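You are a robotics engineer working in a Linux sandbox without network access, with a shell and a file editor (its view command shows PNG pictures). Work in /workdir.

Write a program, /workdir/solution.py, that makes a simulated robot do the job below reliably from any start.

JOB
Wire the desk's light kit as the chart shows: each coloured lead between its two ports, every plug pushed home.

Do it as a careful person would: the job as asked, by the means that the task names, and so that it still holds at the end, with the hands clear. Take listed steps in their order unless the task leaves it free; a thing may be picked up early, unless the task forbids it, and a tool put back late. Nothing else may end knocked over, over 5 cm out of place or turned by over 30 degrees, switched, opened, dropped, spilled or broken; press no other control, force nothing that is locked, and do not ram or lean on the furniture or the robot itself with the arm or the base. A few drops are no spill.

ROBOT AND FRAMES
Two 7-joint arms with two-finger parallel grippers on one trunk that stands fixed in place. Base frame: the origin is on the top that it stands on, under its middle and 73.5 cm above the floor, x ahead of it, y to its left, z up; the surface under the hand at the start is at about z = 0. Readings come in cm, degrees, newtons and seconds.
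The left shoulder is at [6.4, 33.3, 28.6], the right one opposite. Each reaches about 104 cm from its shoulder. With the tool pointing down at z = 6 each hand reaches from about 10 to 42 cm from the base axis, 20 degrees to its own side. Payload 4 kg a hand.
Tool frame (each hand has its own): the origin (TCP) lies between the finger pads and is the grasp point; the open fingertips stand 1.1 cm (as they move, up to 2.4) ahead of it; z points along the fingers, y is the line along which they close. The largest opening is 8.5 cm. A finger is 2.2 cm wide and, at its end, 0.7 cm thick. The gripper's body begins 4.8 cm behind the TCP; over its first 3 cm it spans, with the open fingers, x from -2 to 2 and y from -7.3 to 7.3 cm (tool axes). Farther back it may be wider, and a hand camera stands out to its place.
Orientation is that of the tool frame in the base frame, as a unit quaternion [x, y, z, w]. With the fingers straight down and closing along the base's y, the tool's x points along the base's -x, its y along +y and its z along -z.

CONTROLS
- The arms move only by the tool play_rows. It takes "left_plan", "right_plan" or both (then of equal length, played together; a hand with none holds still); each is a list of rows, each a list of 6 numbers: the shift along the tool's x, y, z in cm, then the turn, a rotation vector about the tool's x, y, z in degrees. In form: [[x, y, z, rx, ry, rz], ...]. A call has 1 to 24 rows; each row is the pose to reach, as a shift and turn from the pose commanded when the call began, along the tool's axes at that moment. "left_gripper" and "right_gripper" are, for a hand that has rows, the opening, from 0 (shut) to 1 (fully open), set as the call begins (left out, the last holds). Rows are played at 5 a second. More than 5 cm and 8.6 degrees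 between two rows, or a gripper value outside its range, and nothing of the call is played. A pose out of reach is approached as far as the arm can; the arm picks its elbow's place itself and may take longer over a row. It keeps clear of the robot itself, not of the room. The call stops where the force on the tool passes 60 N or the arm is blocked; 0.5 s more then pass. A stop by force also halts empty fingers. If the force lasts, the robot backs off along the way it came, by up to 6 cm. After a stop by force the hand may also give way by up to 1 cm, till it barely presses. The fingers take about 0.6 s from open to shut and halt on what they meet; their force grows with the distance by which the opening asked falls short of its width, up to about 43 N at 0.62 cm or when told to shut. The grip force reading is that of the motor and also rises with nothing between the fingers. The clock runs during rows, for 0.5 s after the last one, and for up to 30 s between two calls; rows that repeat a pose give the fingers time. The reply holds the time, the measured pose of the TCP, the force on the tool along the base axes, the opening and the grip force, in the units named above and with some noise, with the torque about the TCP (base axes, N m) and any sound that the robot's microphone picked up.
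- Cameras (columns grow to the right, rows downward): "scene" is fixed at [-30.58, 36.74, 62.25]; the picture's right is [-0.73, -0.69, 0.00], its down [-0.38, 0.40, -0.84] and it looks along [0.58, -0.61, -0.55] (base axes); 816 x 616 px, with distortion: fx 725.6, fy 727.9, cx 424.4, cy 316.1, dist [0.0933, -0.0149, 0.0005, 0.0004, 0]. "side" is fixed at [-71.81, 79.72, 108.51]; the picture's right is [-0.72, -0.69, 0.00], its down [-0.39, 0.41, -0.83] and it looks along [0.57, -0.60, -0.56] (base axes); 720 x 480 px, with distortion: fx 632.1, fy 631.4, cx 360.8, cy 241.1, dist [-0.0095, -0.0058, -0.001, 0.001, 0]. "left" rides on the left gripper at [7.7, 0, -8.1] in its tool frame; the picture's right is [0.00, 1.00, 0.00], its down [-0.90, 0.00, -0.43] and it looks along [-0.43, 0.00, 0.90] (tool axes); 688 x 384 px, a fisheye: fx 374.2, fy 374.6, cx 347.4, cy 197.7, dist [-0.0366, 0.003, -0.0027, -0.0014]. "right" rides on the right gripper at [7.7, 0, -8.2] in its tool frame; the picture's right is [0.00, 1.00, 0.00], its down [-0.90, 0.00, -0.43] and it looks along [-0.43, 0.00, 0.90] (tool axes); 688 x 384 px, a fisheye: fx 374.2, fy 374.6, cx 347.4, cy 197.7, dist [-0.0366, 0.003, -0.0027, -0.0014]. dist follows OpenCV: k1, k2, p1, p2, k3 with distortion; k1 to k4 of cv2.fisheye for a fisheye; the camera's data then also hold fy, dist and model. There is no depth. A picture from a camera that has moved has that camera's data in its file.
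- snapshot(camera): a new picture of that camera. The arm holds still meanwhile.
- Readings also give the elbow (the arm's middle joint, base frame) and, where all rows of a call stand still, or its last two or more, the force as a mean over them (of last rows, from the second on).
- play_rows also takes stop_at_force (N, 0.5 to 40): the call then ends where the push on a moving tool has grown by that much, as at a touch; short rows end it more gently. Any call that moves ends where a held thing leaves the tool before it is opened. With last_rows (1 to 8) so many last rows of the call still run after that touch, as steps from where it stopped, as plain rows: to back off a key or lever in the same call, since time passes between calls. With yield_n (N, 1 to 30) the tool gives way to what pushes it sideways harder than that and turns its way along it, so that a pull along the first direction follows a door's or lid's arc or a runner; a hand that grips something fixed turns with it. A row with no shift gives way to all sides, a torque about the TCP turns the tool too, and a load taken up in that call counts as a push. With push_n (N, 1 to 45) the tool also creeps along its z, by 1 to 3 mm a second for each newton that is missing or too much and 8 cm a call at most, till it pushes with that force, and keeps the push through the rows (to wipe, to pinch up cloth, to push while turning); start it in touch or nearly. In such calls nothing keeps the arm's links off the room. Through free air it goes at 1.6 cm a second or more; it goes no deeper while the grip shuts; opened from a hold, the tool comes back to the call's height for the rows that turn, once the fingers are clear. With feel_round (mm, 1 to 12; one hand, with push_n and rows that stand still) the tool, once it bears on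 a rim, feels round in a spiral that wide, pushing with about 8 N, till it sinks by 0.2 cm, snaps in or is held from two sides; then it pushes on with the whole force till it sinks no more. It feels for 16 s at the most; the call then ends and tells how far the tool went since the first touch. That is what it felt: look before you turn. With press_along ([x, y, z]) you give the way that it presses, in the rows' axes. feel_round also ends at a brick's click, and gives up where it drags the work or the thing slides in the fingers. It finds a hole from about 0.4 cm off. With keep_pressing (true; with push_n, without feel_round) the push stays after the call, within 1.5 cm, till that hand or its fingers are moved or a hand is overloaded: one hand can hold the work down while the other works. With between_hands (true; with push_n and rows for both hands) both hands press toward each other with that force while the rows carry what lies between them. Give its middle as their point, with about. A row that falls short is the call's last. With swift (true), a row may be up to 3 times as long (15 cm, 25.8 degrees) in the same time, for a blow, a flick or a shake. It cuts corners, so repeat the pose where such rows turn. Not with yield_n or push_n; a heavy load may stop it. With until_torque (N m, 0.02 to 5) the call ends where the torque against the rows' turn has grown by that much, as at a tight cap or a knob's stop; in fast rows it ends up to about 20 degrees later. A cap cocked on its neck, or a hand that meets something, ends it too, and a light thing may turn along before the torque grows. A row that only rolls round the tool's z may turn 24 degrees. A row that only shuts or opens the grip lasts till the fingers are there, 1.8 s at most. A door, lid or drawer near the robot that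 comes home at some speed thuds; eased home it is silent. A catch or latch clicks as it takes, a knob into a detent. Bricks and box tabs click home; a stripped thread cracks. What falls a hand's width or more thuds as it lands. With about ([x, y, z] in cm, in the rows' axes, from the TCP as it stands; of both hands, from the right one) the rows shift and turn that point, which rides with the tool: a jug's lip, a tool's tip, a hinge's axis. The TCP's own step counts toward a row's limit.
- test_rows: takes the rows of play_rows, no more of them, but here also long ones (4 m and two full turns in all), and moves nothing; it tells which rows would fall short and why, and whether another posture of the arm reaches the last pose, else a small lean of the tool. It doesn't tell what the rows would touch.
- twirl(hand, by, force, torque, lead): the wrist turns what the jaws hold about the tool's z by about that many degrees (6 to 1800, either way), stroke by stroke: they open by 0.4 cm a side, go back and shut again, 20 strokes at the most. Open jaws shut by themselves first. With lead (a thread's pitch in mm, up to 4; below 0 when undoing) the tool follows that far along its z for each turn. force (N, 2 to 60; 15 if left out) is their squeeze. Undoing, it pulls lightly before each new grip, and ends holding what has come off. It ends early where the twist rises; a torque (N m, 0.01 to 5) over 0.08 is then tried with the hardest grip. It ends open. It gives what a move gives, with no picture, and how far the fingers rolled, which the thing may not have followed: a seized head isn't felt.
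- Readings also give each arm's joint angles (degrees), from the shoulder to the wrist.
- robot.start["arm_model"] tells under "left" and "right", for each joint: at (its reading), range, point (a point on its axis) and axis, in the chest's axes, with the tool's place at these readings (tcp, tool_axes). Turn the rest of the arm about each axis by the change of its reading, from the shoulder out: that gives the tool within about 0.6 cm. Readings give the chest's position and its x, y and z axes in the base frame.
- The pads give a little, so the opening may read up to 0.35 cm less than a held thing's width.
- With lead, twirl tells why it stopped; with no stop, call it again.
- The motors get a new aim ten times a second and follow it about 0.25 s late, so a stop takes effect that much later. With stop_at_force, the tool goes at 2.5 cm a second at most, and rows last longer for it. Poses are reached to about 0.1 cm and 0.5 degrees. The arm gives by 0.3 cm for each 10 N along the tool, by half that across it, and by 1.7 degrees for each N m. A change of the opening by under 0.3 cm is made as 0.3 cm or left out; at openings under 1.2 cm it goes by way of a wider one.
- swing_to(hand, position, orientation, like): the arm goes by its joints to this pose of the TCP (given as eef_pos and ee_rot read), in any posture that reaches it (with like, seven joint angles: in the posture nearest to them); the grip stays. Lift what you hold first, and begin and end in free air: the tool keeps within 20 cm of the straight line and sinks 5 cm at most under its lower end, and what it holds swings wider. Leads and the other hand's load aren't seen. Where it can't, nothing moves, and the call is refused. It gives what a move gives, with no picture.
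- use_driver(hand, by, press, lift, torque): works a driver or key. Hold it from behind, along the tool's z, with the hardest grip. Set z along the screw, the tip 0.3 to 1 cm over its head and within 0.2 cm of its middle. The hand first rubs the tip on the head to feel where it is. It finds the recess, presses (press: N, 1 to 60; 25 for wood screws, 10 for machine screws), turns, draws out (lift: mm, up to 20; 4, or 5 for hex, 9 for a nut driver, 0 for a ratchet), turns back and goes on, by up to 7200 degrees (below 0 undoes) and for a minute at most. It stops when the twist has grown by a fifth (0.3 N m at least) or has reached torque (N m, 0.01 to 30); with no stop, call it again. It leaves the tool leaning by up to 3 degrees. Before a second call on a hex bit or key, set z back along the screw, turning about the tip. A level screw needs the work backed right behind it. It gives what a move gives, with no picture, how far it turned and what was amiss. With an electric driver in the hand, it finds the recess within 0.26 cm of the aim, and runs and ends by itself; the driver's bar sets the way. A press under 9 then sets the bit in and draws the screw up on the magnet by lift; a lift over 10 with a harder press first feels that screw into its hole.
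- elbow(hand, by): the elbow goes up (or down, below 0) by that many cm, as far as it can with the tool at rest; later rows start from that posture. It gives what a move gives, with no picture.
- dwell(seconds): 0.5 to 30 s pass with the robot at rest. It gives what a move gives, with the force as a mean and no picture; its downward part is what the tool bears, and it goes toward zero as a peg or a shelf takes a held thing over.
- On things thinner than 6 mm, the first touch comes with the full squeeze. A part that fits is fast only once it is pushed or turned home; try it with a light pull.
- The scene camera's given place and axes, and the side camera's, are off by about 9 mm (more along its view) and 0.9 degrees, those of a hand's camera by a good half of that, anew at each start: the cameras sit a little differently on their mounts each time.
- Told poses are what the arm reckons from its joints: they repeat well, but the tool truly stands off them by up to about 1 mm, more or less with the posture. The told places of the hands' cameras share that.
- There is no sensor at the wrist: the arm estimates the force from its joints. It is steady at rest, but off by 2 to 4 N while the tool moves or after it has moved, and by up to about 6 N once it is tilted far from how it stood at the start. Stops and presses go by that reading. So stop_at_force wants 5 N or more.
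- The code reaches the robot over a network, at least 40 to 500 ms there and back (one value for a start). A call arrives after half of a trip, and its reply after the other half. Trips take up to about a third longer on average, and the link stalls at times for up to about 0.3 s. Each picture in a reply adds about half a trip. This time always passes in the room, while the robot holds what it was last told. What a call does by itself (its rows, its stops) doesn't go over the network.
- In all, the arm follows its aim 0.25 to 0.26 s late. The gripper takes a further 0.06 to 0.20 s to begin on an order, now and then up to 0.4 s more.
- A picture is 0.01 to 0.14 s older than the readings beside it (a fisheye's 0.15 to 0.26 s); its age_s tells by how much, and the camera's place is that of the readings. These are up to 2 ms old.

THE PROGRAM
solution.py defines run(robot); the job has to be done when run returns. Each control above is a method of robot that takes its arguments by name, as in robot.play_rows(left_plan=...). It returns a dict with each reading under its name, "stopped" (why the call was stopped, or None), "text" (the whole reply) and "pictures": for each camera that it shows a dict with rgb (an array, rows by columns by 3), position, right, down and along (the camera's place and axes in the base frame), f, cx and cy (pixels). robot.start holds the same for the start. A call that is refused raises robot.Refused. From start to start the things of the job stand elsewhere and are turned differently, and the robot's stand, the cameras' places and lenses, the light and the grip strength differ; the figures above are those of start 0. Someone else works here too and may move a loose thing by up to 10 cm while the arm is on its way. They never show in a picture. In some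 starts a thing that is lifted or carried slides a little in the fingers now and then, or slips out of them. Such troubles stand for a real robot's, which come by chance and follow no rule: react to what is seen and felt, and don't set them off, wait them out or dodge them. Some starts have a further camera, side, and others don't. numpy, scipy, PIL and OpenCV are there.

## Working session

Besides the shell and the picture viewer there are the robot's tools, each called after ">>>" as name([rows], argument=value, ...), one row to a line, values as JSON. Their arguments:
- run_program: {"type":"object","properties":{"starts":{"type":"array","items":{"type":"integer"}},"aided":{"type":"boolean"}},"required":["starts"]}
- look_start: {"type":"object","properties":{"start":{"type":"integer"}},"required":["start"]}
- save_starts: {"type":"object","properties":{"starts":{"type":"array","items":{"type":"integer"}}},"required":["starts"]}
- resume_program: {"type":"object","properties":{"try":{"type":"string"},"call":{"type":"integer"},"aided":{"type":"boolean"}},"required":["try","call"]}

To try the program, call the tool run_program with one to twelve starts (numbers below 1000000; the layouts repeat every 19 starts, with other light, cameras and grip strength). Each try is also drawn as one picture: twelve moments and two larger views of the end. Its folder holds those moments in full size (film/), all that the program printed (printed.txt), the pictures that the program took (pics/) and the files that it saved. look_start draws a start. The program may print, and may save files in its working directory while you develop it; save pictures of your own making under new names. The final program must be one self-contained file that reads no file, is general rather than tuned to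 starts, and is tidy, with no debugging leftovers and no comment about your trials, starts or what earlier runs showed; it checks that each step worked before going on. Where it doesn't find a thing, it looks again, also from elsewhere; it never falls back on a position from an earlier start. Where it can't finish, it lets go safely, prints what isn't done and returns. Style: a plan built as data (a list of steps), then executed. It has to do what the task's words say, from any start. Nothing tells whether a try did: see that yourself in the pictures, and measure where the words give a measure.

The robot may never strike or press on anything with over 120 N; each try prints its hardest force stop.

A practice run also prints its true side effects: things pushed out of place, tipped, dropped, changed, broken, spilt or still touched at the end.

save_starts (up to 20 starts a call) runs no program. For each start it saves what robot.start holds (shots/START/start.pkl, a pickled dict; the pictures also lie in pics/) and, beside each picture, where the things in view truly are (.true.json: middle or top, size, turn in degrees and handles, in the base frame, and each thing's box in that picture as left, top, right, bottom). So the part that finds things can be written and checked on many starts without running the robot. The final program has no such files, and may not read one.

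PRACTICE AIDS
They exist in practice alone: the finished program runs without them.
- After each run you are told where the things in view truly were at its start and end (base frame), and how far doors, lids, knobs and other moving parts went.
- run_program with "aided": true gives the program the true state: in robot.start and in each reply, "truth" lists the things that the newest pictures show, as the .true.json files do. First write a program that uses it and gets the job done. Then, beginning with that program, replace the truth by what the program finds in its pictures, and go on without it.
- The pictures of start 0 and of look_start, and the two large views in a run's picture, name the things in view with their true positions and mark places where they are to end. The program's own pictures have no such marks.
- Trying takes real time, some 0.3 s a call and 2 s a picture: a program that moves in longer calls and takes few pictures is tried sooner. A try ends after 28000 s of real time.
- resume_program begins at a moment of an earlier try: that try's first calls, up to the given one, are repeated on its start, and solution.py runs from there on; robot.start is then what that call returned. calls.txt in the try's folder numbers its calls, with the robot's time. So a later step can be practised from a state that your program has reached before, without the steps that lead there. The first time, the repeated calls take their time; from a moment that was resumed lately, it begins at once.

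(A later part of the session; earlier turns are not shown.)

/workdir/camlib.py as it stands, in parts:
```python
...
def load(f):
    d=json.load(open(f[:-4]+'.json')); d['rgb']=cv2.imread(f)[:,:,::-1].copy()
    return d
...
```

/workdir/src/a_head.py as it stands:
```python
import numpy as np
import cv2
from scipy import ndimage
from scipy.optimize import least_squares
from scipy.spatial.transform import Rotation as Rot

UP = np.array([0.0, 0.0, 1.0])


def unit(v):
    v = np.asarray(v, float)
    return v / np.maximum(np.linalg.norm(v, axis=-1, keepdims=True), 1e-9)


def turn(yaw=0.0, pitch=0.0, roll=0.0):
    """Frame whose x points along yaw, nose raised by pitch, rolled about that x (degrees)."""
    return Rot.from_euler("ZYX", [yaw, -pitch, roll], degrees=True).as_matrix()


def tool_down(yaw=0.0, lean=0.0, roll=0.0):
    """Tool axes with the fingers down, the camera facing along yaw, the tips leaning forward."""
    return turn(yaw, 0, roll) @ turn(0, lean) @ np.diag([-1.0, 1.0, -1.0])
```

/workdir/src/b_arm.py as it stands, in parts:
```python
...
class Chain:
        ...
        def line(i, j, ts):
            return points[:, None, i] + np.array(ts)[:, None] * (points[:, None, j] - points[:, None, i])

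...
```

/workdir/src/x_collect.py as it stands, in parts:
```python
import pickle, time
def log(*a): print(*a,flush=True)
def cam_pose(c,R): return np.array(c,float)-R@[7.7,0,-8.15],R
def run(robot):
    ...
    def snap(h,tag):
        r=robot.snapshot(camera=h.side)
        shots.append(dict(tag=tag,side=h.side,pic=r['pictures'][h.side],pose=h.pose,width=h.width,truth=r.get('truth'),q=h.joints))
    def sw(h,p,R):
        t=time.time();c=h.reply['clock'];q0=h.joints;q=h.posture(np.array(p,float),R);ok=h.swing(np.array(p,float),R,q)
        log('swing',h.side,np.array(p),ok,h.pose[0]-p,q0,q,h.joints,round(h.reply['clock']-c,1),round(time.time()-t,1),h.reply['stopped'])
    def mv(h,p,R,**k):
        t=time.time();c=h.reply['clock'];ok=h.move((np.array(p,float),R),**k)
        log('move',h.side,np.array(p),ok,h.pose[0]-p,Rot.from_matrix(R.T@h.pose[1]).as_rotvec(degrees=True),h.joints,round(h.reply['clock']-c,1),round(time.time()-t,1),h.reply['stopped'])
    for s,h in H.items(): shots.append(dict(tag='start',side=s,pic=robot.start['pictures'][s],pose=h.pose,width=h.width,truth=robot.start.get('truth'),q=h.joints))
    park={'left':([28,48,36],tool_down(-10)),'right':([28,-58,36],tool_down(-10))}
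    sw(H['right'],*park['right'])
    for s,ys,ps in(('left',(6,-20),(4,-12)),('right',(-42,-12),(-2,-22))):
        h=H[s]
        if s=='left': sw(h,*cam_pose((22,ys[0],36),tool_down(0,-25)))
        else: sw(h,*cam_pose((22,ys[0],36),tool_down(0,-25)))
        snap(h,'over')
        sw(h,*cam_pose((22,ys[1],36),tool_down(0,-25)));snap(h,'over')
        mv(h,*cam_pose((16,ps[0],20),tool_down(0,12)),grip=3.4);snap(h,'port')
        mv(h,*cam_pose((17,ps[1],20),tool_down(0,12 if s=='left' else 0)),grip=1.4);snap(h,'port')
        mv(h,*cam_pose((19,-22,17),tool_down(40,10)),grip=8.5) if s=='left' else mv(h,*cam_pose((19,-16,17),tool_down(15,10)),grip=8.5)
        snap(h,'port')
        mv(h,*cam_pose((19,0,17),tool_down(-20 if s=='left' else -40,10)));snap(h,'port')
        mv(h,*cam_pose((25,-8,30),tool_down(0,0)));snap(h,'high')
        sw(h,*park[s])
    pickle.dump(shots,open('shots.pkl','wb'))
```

View /workdir/v/a.png

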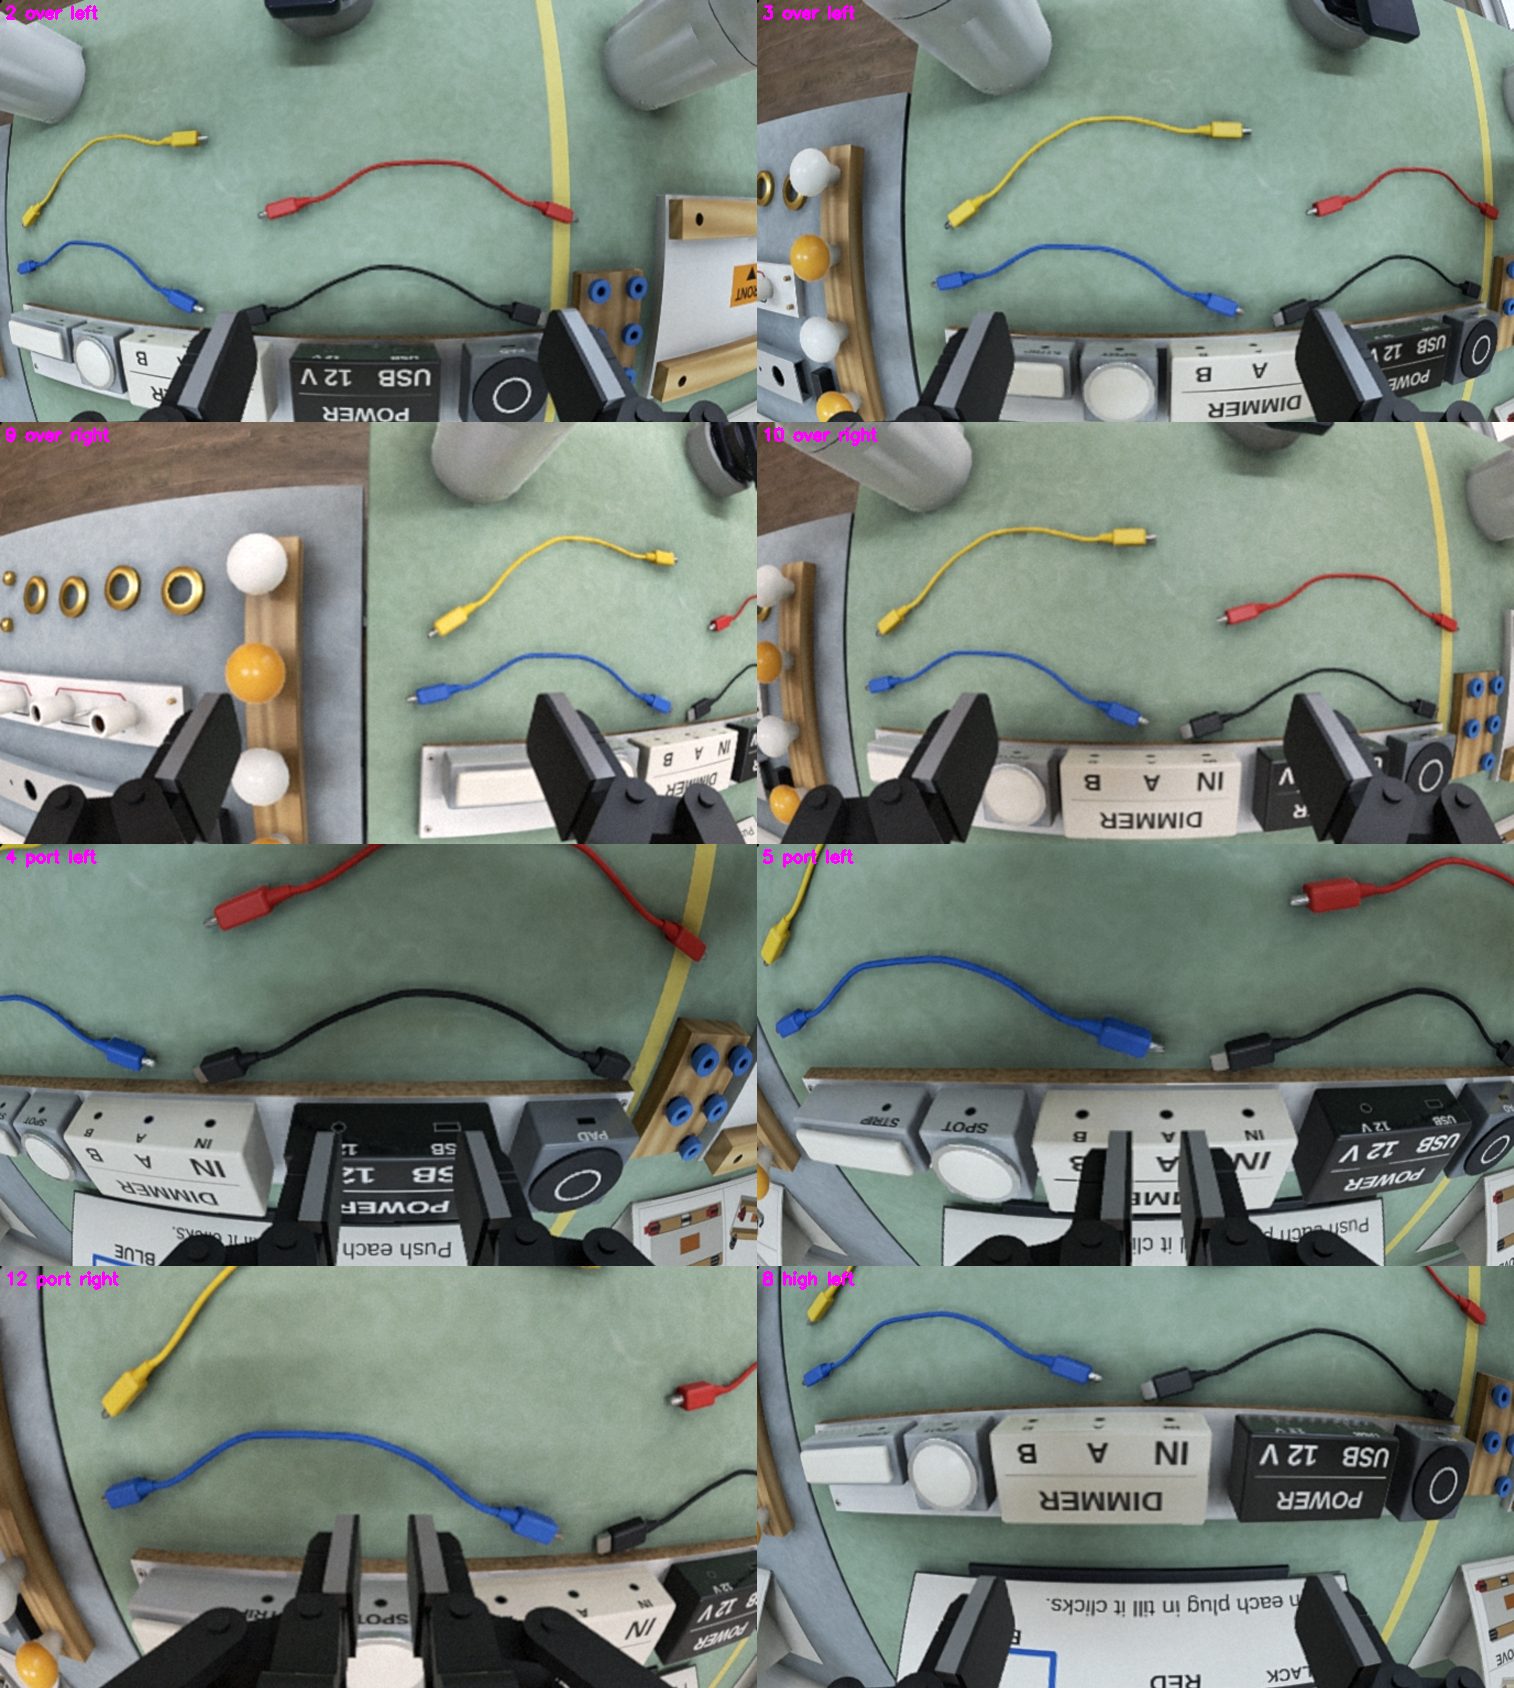

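```bash
cd /workdir; cat > src/c_view.py <<'E'


# ---------------------------------------------------------------- pictures

class View:
    """A hand camera's picture, with the tool pose that it was taken from and the camera's mount error."""

    def __init__(self, picture, tool, width, mount):
        self.picture, self.tool, self.width = picture, tool, width
        self.rgb = picture["rgb"].astype(np.float32)
        told = np.array([picture["right"], picture["down"], picture["along"]], float).T
        self.told = np.array(picture["position"], float), Rot.from_matrix(told).as_matrix()
        self.focal = np.array([picture["f"], picture["fy"]])
        self.middle = np.array([picture["cx"], picture["cy"]])
        self.remount(mount)

    def remount(self, mount):
        p, R = self.told
        self.p, self.R = p + R @ mount[:3], R @ Rot.from_rotvec(mount[3:], degrees=True).as_matrix()

    def stretch(self, angle):
        return np.polyval([*self.picture["dist"][::-1], 1.0], angle * angle)

    def pixels(self, points):
        q = (np.asarray(points, float) - self.p) @ self.R
        r = np.maximum(np.hypot(q[..., 0], q[..., 1]), 1e-9)
        angle = np.minimum(np.arctan2(r, q[..., 2]), 1.3)
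        return self.middle + self.focal * q[..., :2] * (angle * self.stretch(angle) / r)[..., None]

    def rays(self, pixels):
        xy = (np.asarray(pixels, float) - self.middle) / self.focal
        angle = r = np.maximum(np.linalg.norm(xy, axis=-1), 1e-9)
        for _ in range(8):
            angle = r / self.stretch(angle)
        return np.concatenate([xy * (np.sin(angle) / r)[..., None], np.cos(angle)[..., None]], -1) @ self.R.T

    def at(self, image, pixels, outside=0.0):
        """Values of an image of this picture's size at a 2-d array of pixel positions."""
        return cv2.remap(image, pixels.astype(np.float32), None, cv2.INTER_LINEAR,
                         borderMode=cv2.BORDER_CONSTANT, borderValue=(outside,) * 3)


def grid(origin, row_axis, rows, column_axis, columns):
    """Points of a plane: origin + rows along one axis + columns along another."""
    return origin + np.multiply.outer(rows, row_axis)[:, None] + np.multiply.outer(columns, column_axis)[None]


def peak(score):
    """Row, column (between cells) and height of the highest point of a score map."""
    i, j = np.unravel_index(np.argmax(score), score.shape)
    if not (0 < i < score.shape[0] - 1 and 0 < j < score.shape[1] - 1):
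        return float(i), float(j), -1.0

    def vertex(a, b, c):
        return 0.5 * (a - c) / min(a - 2 * b + c, -1e-9)

    return i + vertex(*score[i - 1:i + 2, j]), j + vertex(*score[i, j - 1:j + 2]), float(score[i, j])
E
cat > dev.py <<'E'
import pickle,sys,os,glob,time
def log(*a): print(*a)
def dump(*a,**k): pass
for f in sorted(glob.glob('/workdir/src/[a-w]_*.py')): exec(compile(open(f).read(),f,'exec'))
np.set_printoptions(suppress=True,precision=2,linewidth=220)
def shots(run): return pickle.load(open(f'/workdir/runs/{run}/shots.pkl','rb'))
def mk(s,m=None): return View(s['pic'],s['pose'],s['width'],np.zeros(6) if m is None else m)
def u8(a): return np.clip(a,0,255).astype(np.uint8)
def tile(ims,cols,name='v/a.png'):
    ims=[u8(i) if i.ndim==3 else np.dstack([u8(i)]*3) for i in ims]
    h=max(i.shape[0] for i in ims);w=max(i.shape[1] for i in ims)
    ims=[np.pad(i,((0,h-i.shape[0]+2),(0,w-i.shape[1]+2),(0,0))) for i in ims]
    while len(ims)%cols: ims.append(ims[0]*0)
    cv2.imwrite('/workdir/'+name,np.vstack([np.hstack(ims[k:k+cols]) for k in range(0,len(ims),cols)])[:,:,::-1])
E
cat > t4.py <<'E'
from dev import *
S=shots('005_start0');m=np.load('v/ba0.npy')[:6];P=np.load('v/ba0.npy')[6:].reshape(-1,3)
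ims=[]
for k in (4,5):
    v=mk(S[k],m)
    ims.append(v.at(v.rgb,v.pixels(grid(np.array([32.42,0,0]),UP,np.arange(7.5,-.5,-1/32),np.array([-.0047,1,0]),np.arange(16,-40,-1/32)))))
for k,z in ((8,5.9),(8,1.5),(2,5.9),(3,5.9)):
    v=mk(S[k],m)
    ims.append(v.at(v.rgb,v.pixels(grid(np.array([0,0,z]),np.array([1.,0,0]),np.arange(40,30,-1/32),np.array([-.0047,1,0]),np.arange(16,-40,-1/32)))))
for im in ims:
    for y in range(0,56): cv2.line(im,(y*32,0),(y*32,8 if (y-1)%5 else 25),(255,0,0),1)
    for j in range(10): o=16 if im.shape[0]<300 else 0;cv2.line(im,(0,j*32+o),(25,j*32+o),(255,0,0),1);cv2.line(im,(790,j*32+o),(815,j*32+o),(255,0,0),1)
tile(ims[:5],1)
E
python3 t4.py
```

```text
(no output)
```

View /workdir/v/a.png

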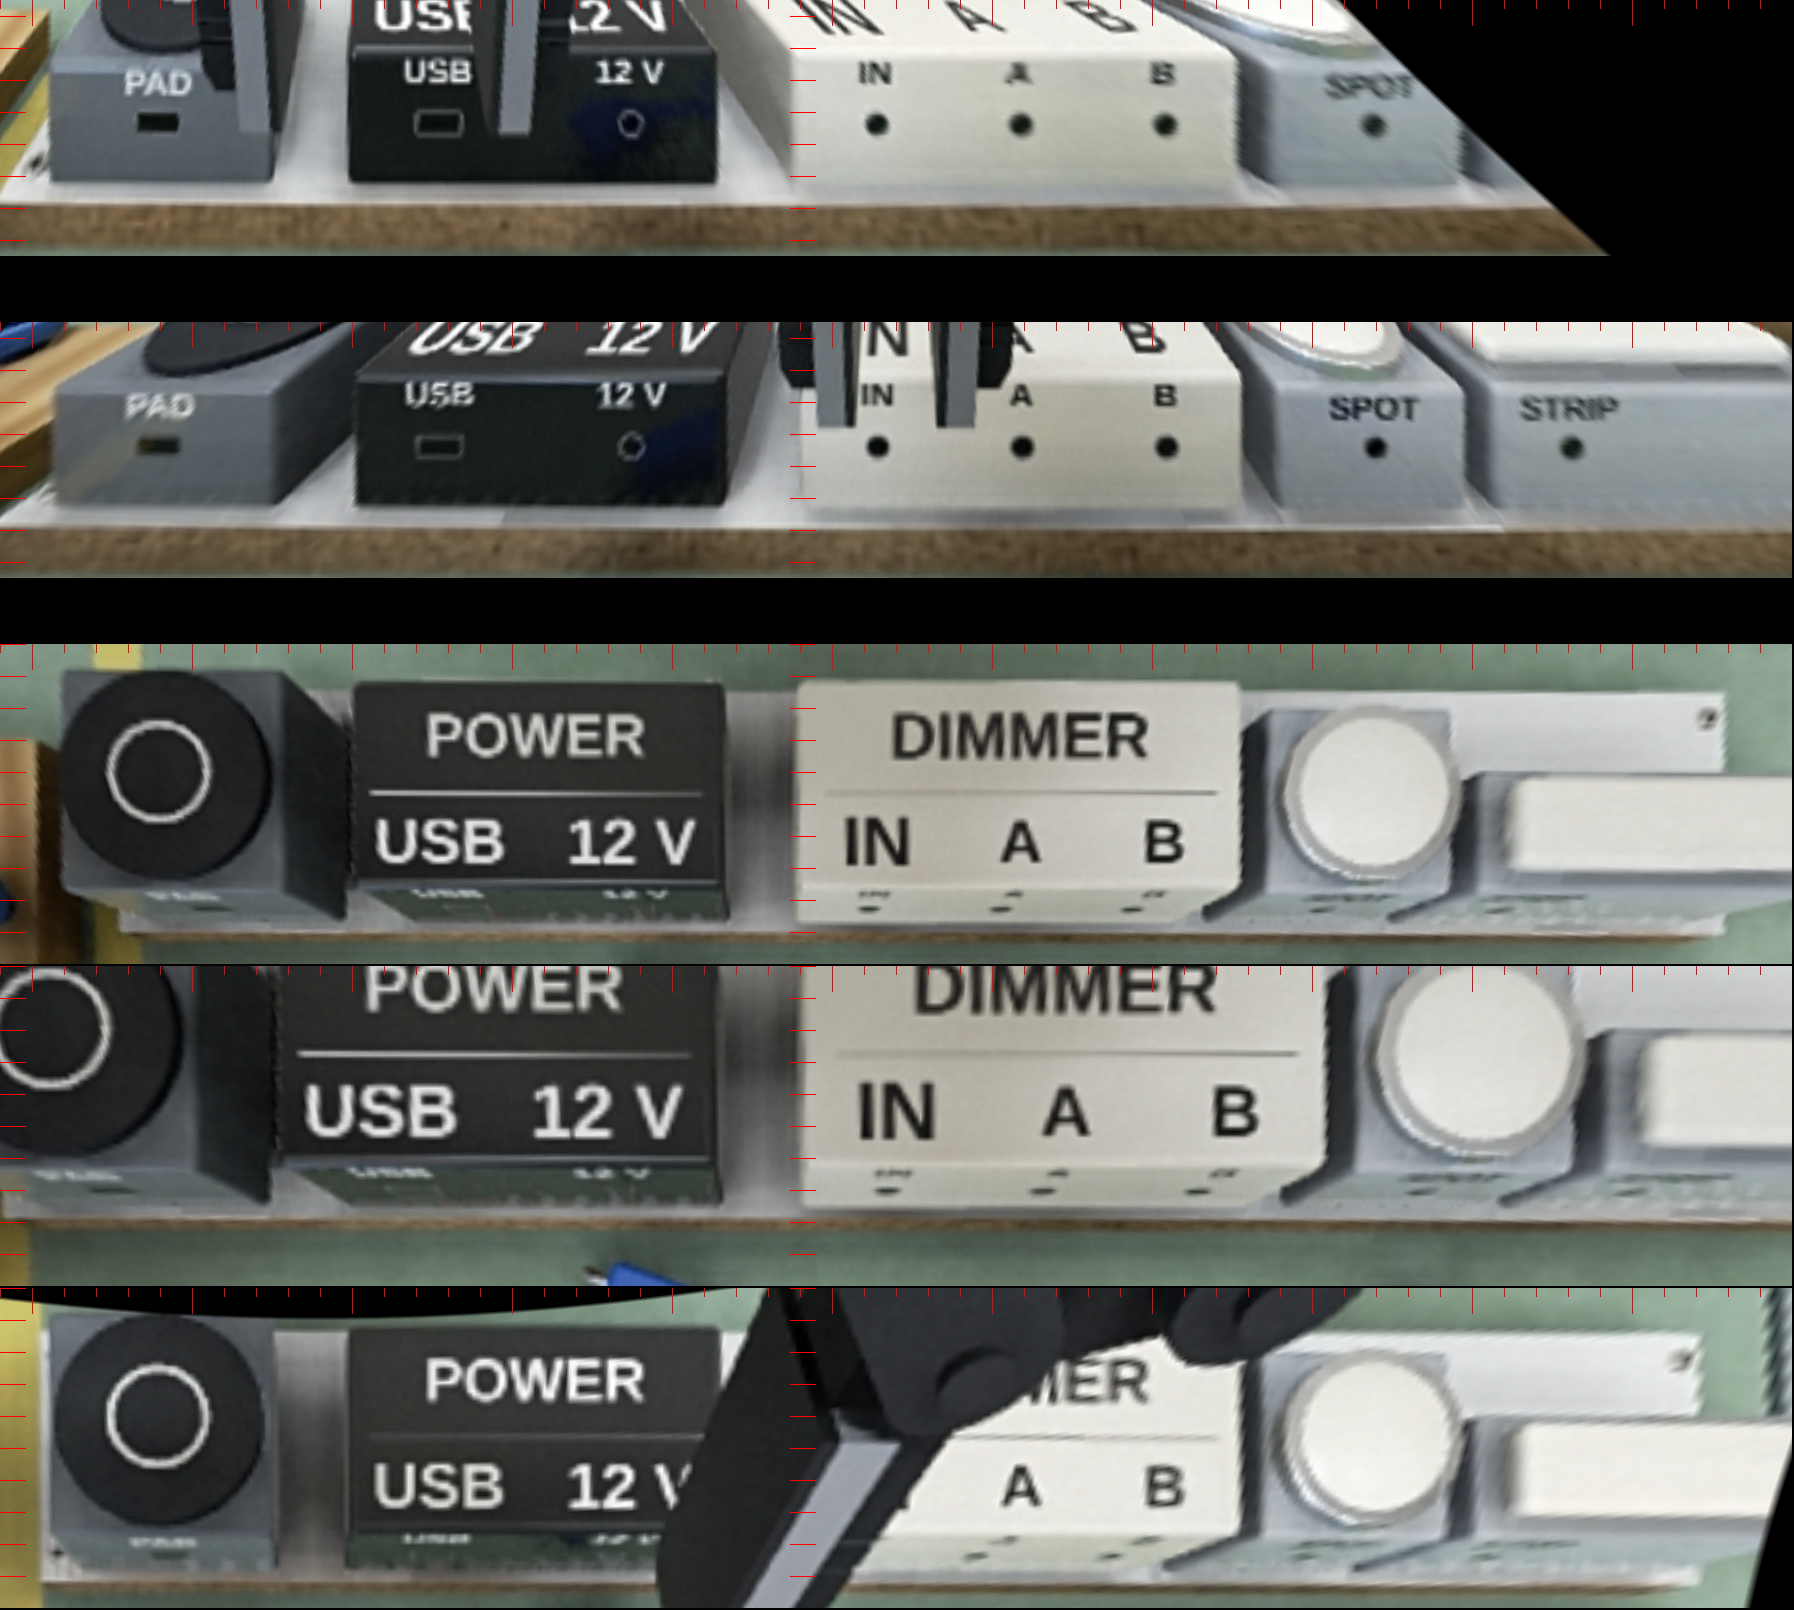

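```bash
cd /workdir; cat > src/e_board.py <<'E'


# ---------------------------------------------------------------- the kit's board

# Each port's place along the board (to the left of DIMMER A) and how it looks.
PORTS = {"PAD": (27.0, "slot"), "POWER USB": (18.25, "framed slot"), "POWER 12 V": (12.25, "ring"),
         "DIMMER IN": (4.5, "hole"), "DIMMER A": (0.0, "hole"), "DIMMER B": (-4.5, "hole"),
         "SPOT": (-11.0, "hole"), "STRIP": (-17.2, "hole")}
PORT_HEIGHT = 3.65


def port_template(look, cell, blur):
    half = 1.05 if "slot" in look else 0.7
    z, y = np.meshgrid(*[np.arange(-round(h / cell), round(h / cell) + 1) * cell for h in (0.62, half)],
                       indexing="ij")
    outside = np.maximum(abs(y) - 0.66, abs(z) - 0.3) if "slot" in look else np.hypot(y, z) - 0.34
    shade = np.exp(-((outside - 0.06) / 0.06) ** 2) if look in ("ring", "framed slot") \
        else np.clip(outside / cell + 0.5, 0, 1)
    return cv2.GaussianBlur(shade.astype(np.float32), (0, 0), blur / cell)


def match_port(view, look, guess, along, reach):
    """Pixel of the port of this look that lies within reach of the guess, and how well it matches."""
    cell = 0.03
    template = port_template(look, cell, 0.0022 * np.linalg.norm(guess - view.p) + 0.01)
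    rows, columns = [np.arange(-n, n + 1) * cell for n in np.array(template.shape) // 2 + round(reach / cell)]
    pixels = view.pixels(grid(guess, UP, rows, along, columns))
    i, j, score = peak(cv2.matchTemplate(view.at(view.rgb.mean(2), pixels), template, cv2.TM_CCOEFF_NORMED))
    place = guess + UP * (i - round(reach / cell)) * cell + along * (j - round(reach / cell)) * cell
    return view.pixels(place), score
E
cat > t5.py <<'E'
from dev import *
OFF={0:(0,0),8:(0,-10),11:(0,-5),12:(0,-15),14:(0,0),15:(-5,-5),18:(0,-5)}
names=list(PORTS)
def ref(run,verbose=True):
    S=shots(run);n=int(run.split('start')[1])%19;o=OFF.get(n,(0,5))
    V=[(int(s['side']=='right'),mk(s)) for s in S if s['tag']=='port']
    x=np.r_[np.zeros(12),32.45+o[0],-15.9+o[1],3.65,0,np.zeros(16)]
    def port(x,k):
        a=np.radians(x[15]);al=np.array([-np.sin(a),np.cos(a),0])
        return x[12:15]+al*(PORTS[names[k]][0]+x[16+k])+np.array([x[24+k],0,0]),al
    for reach in (1.3,.8,.3):
        obs=[]
        for h,v in V:
            v.remount(x[6*h:6*h+6])
            for k,nm in enumerate(names):
                p,al=port(x,k);uv=v.pixels(p)
                if not(15<uv[0]<673 and 15<uv[1]<370):continue
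                px,sc=match_port(v,PORTS[nm][1],p,al,reach)
                if sc>.7: obs.append((h,v,k,px,sc))
        def res(x):
            for h,v in V: v.remount(x[6*h:6*h+6])
            return np.r_[np.concatenate([v.pixels(port(x,k)[0])-px for h,v,k,px,sc in obs])/.6,x[:12]/.5,x[16:]/.3,x[20]/.001,x[28]/.001]
        s=least_squares(res,x,loss='soft_l1');x=s.x
    r=np.linalg.norm(s.fun[:2*len(obs)].reshape(-1,2),axis=1)*.6
    if verbose: print(run,len(obs),'rms',np.median(r).round(2),r.max().round(1),'L',x[:6],'R',x[6:12],'B',x[12:16],'\n   dy',x[16:24],'dx',x[24:],'sc',np.array([np.median([o[4] for o in obs if o[2]==k] or [0]) for k in range(8)]))
    return x
if __name__=='__main__':
    R={}
    for run in sorted(os.path.basename(os.path.dirname(f)) for f in glob.glob('runs/00[5-8]*/shots.pkl')): R[run]=ref(run)
    pickle.dump(R,open('v/ref.pkl','wb'))
E
python3 t5.py
sed -i 's/^def log(\*a): print(\*a,flush=True)/LOG=open("log.txt","w")\ndef log(*a): print(*a,file=LOG,flush=True)/' src/x_collect.py
python3 - <<'E'
s=open('/workdir/src/x_collect.py').read()
s=s.replace("([28,48,36],tool_down(-10))","([28,45,36],tool_down(75))").replace("(-42,-12),(-2,-22)","(-42,-15),(-2,-18)")
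s=s.replace("        sw(h,*cam_pose((22,ys[1],36),tool_down(0,-25)));snap(h,'over')","        mv(h,*cam_pose((22,ys[1],36),tool_down(0,-25)));snap(h,'over')")
s=s.replace("        mv(h,*cam_pose((25,-8,30),tool_down(0,0)));snap(h,'high')\n        sw(h,*park[s])","        mv(h,*cam_pose((25,-8,42),tool_down(0,5)),grip=2.4);snap(h,'high')\n        if s=='left': sw(h,*park[s])")
open('/workdir/src/x_collect.py','w').write(s)
E
cat src/a_head.py src/b_arm.py src/x_collect.py > solution.py
```

```text
005_start0 53 rms 0.26 0.6 L [ 0.1  -0.05 -0.33  0.23 -0.09  0.06] R [-0.04 -0.08 -0.97 -0.25 -0.98 -0.18] B [ 32.43 -15.88   3.47   0.02] 
   dy [ 0.04 -0.03 -0.03  0.   -0.   -0.01 -0.03  0.06] dx [-0.   -0.01 -0.   -0.    0.   -0.   -0.01 -0.01] sc [0.98 0.85 0.85 0.99 0.99 0.99 0.98 0.99]
005_start12 35 rms 0.51 1.2 L [-0.19 -0.16 -0.08 -0.61  0.2  -0.34] R [ 0.46 -0.16  0.4  -0.35 -0.01  0.07] B [ 32.62 -31.1    4.02   0.51] 
   dy [ 0.15  0.05  0.02  0.03  0.   -0.04 -0.11 -0.17] dx [ 0.04  0.02  0.01 -0.   -0.    0.04  0.03  0.05] sc [0.95 0.86 0.84 0.99 0.99 0.99 0.96 0.98]
005_start15 47 rms 0.22 1.2 L [ 0.22 -0.49 -0.19 -0.14  0.02  0.12] R [-0.18 -0.32 -0.39 -0.28 -0.17  0.55] B [ 27.46 -20.98   3.42  -0.07] 
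   dy [ 0.02 -0.04 -0.04  0.    0.   -0.01 -0.01  0.06] dx [ 0.  0. -0.  0. -0.  0. -0.  0.] sc [0.93 0.84 0.83 0.99 0.99 0.99 0.98 0.99]
005_start6 49 rms 0.17 0.6 L [-0.62 -0.4   0.52 -0.01  0.29  0.1 ] R [-0.21  0.97  0.3  -0.1   0.44  0.02] B [ 32.47 -11.13   3.82   0.08] 
   dy [-0.03 -0.04 -0.04 -0.   -0.    0.    0.02  0.13] dx [-0.02  0.    0.01  0.01  0.   -0.   -0.01 -0.01] sc [0.94 0.85 0.83 0.99 0.99 0.99 0.99 0.99]
```

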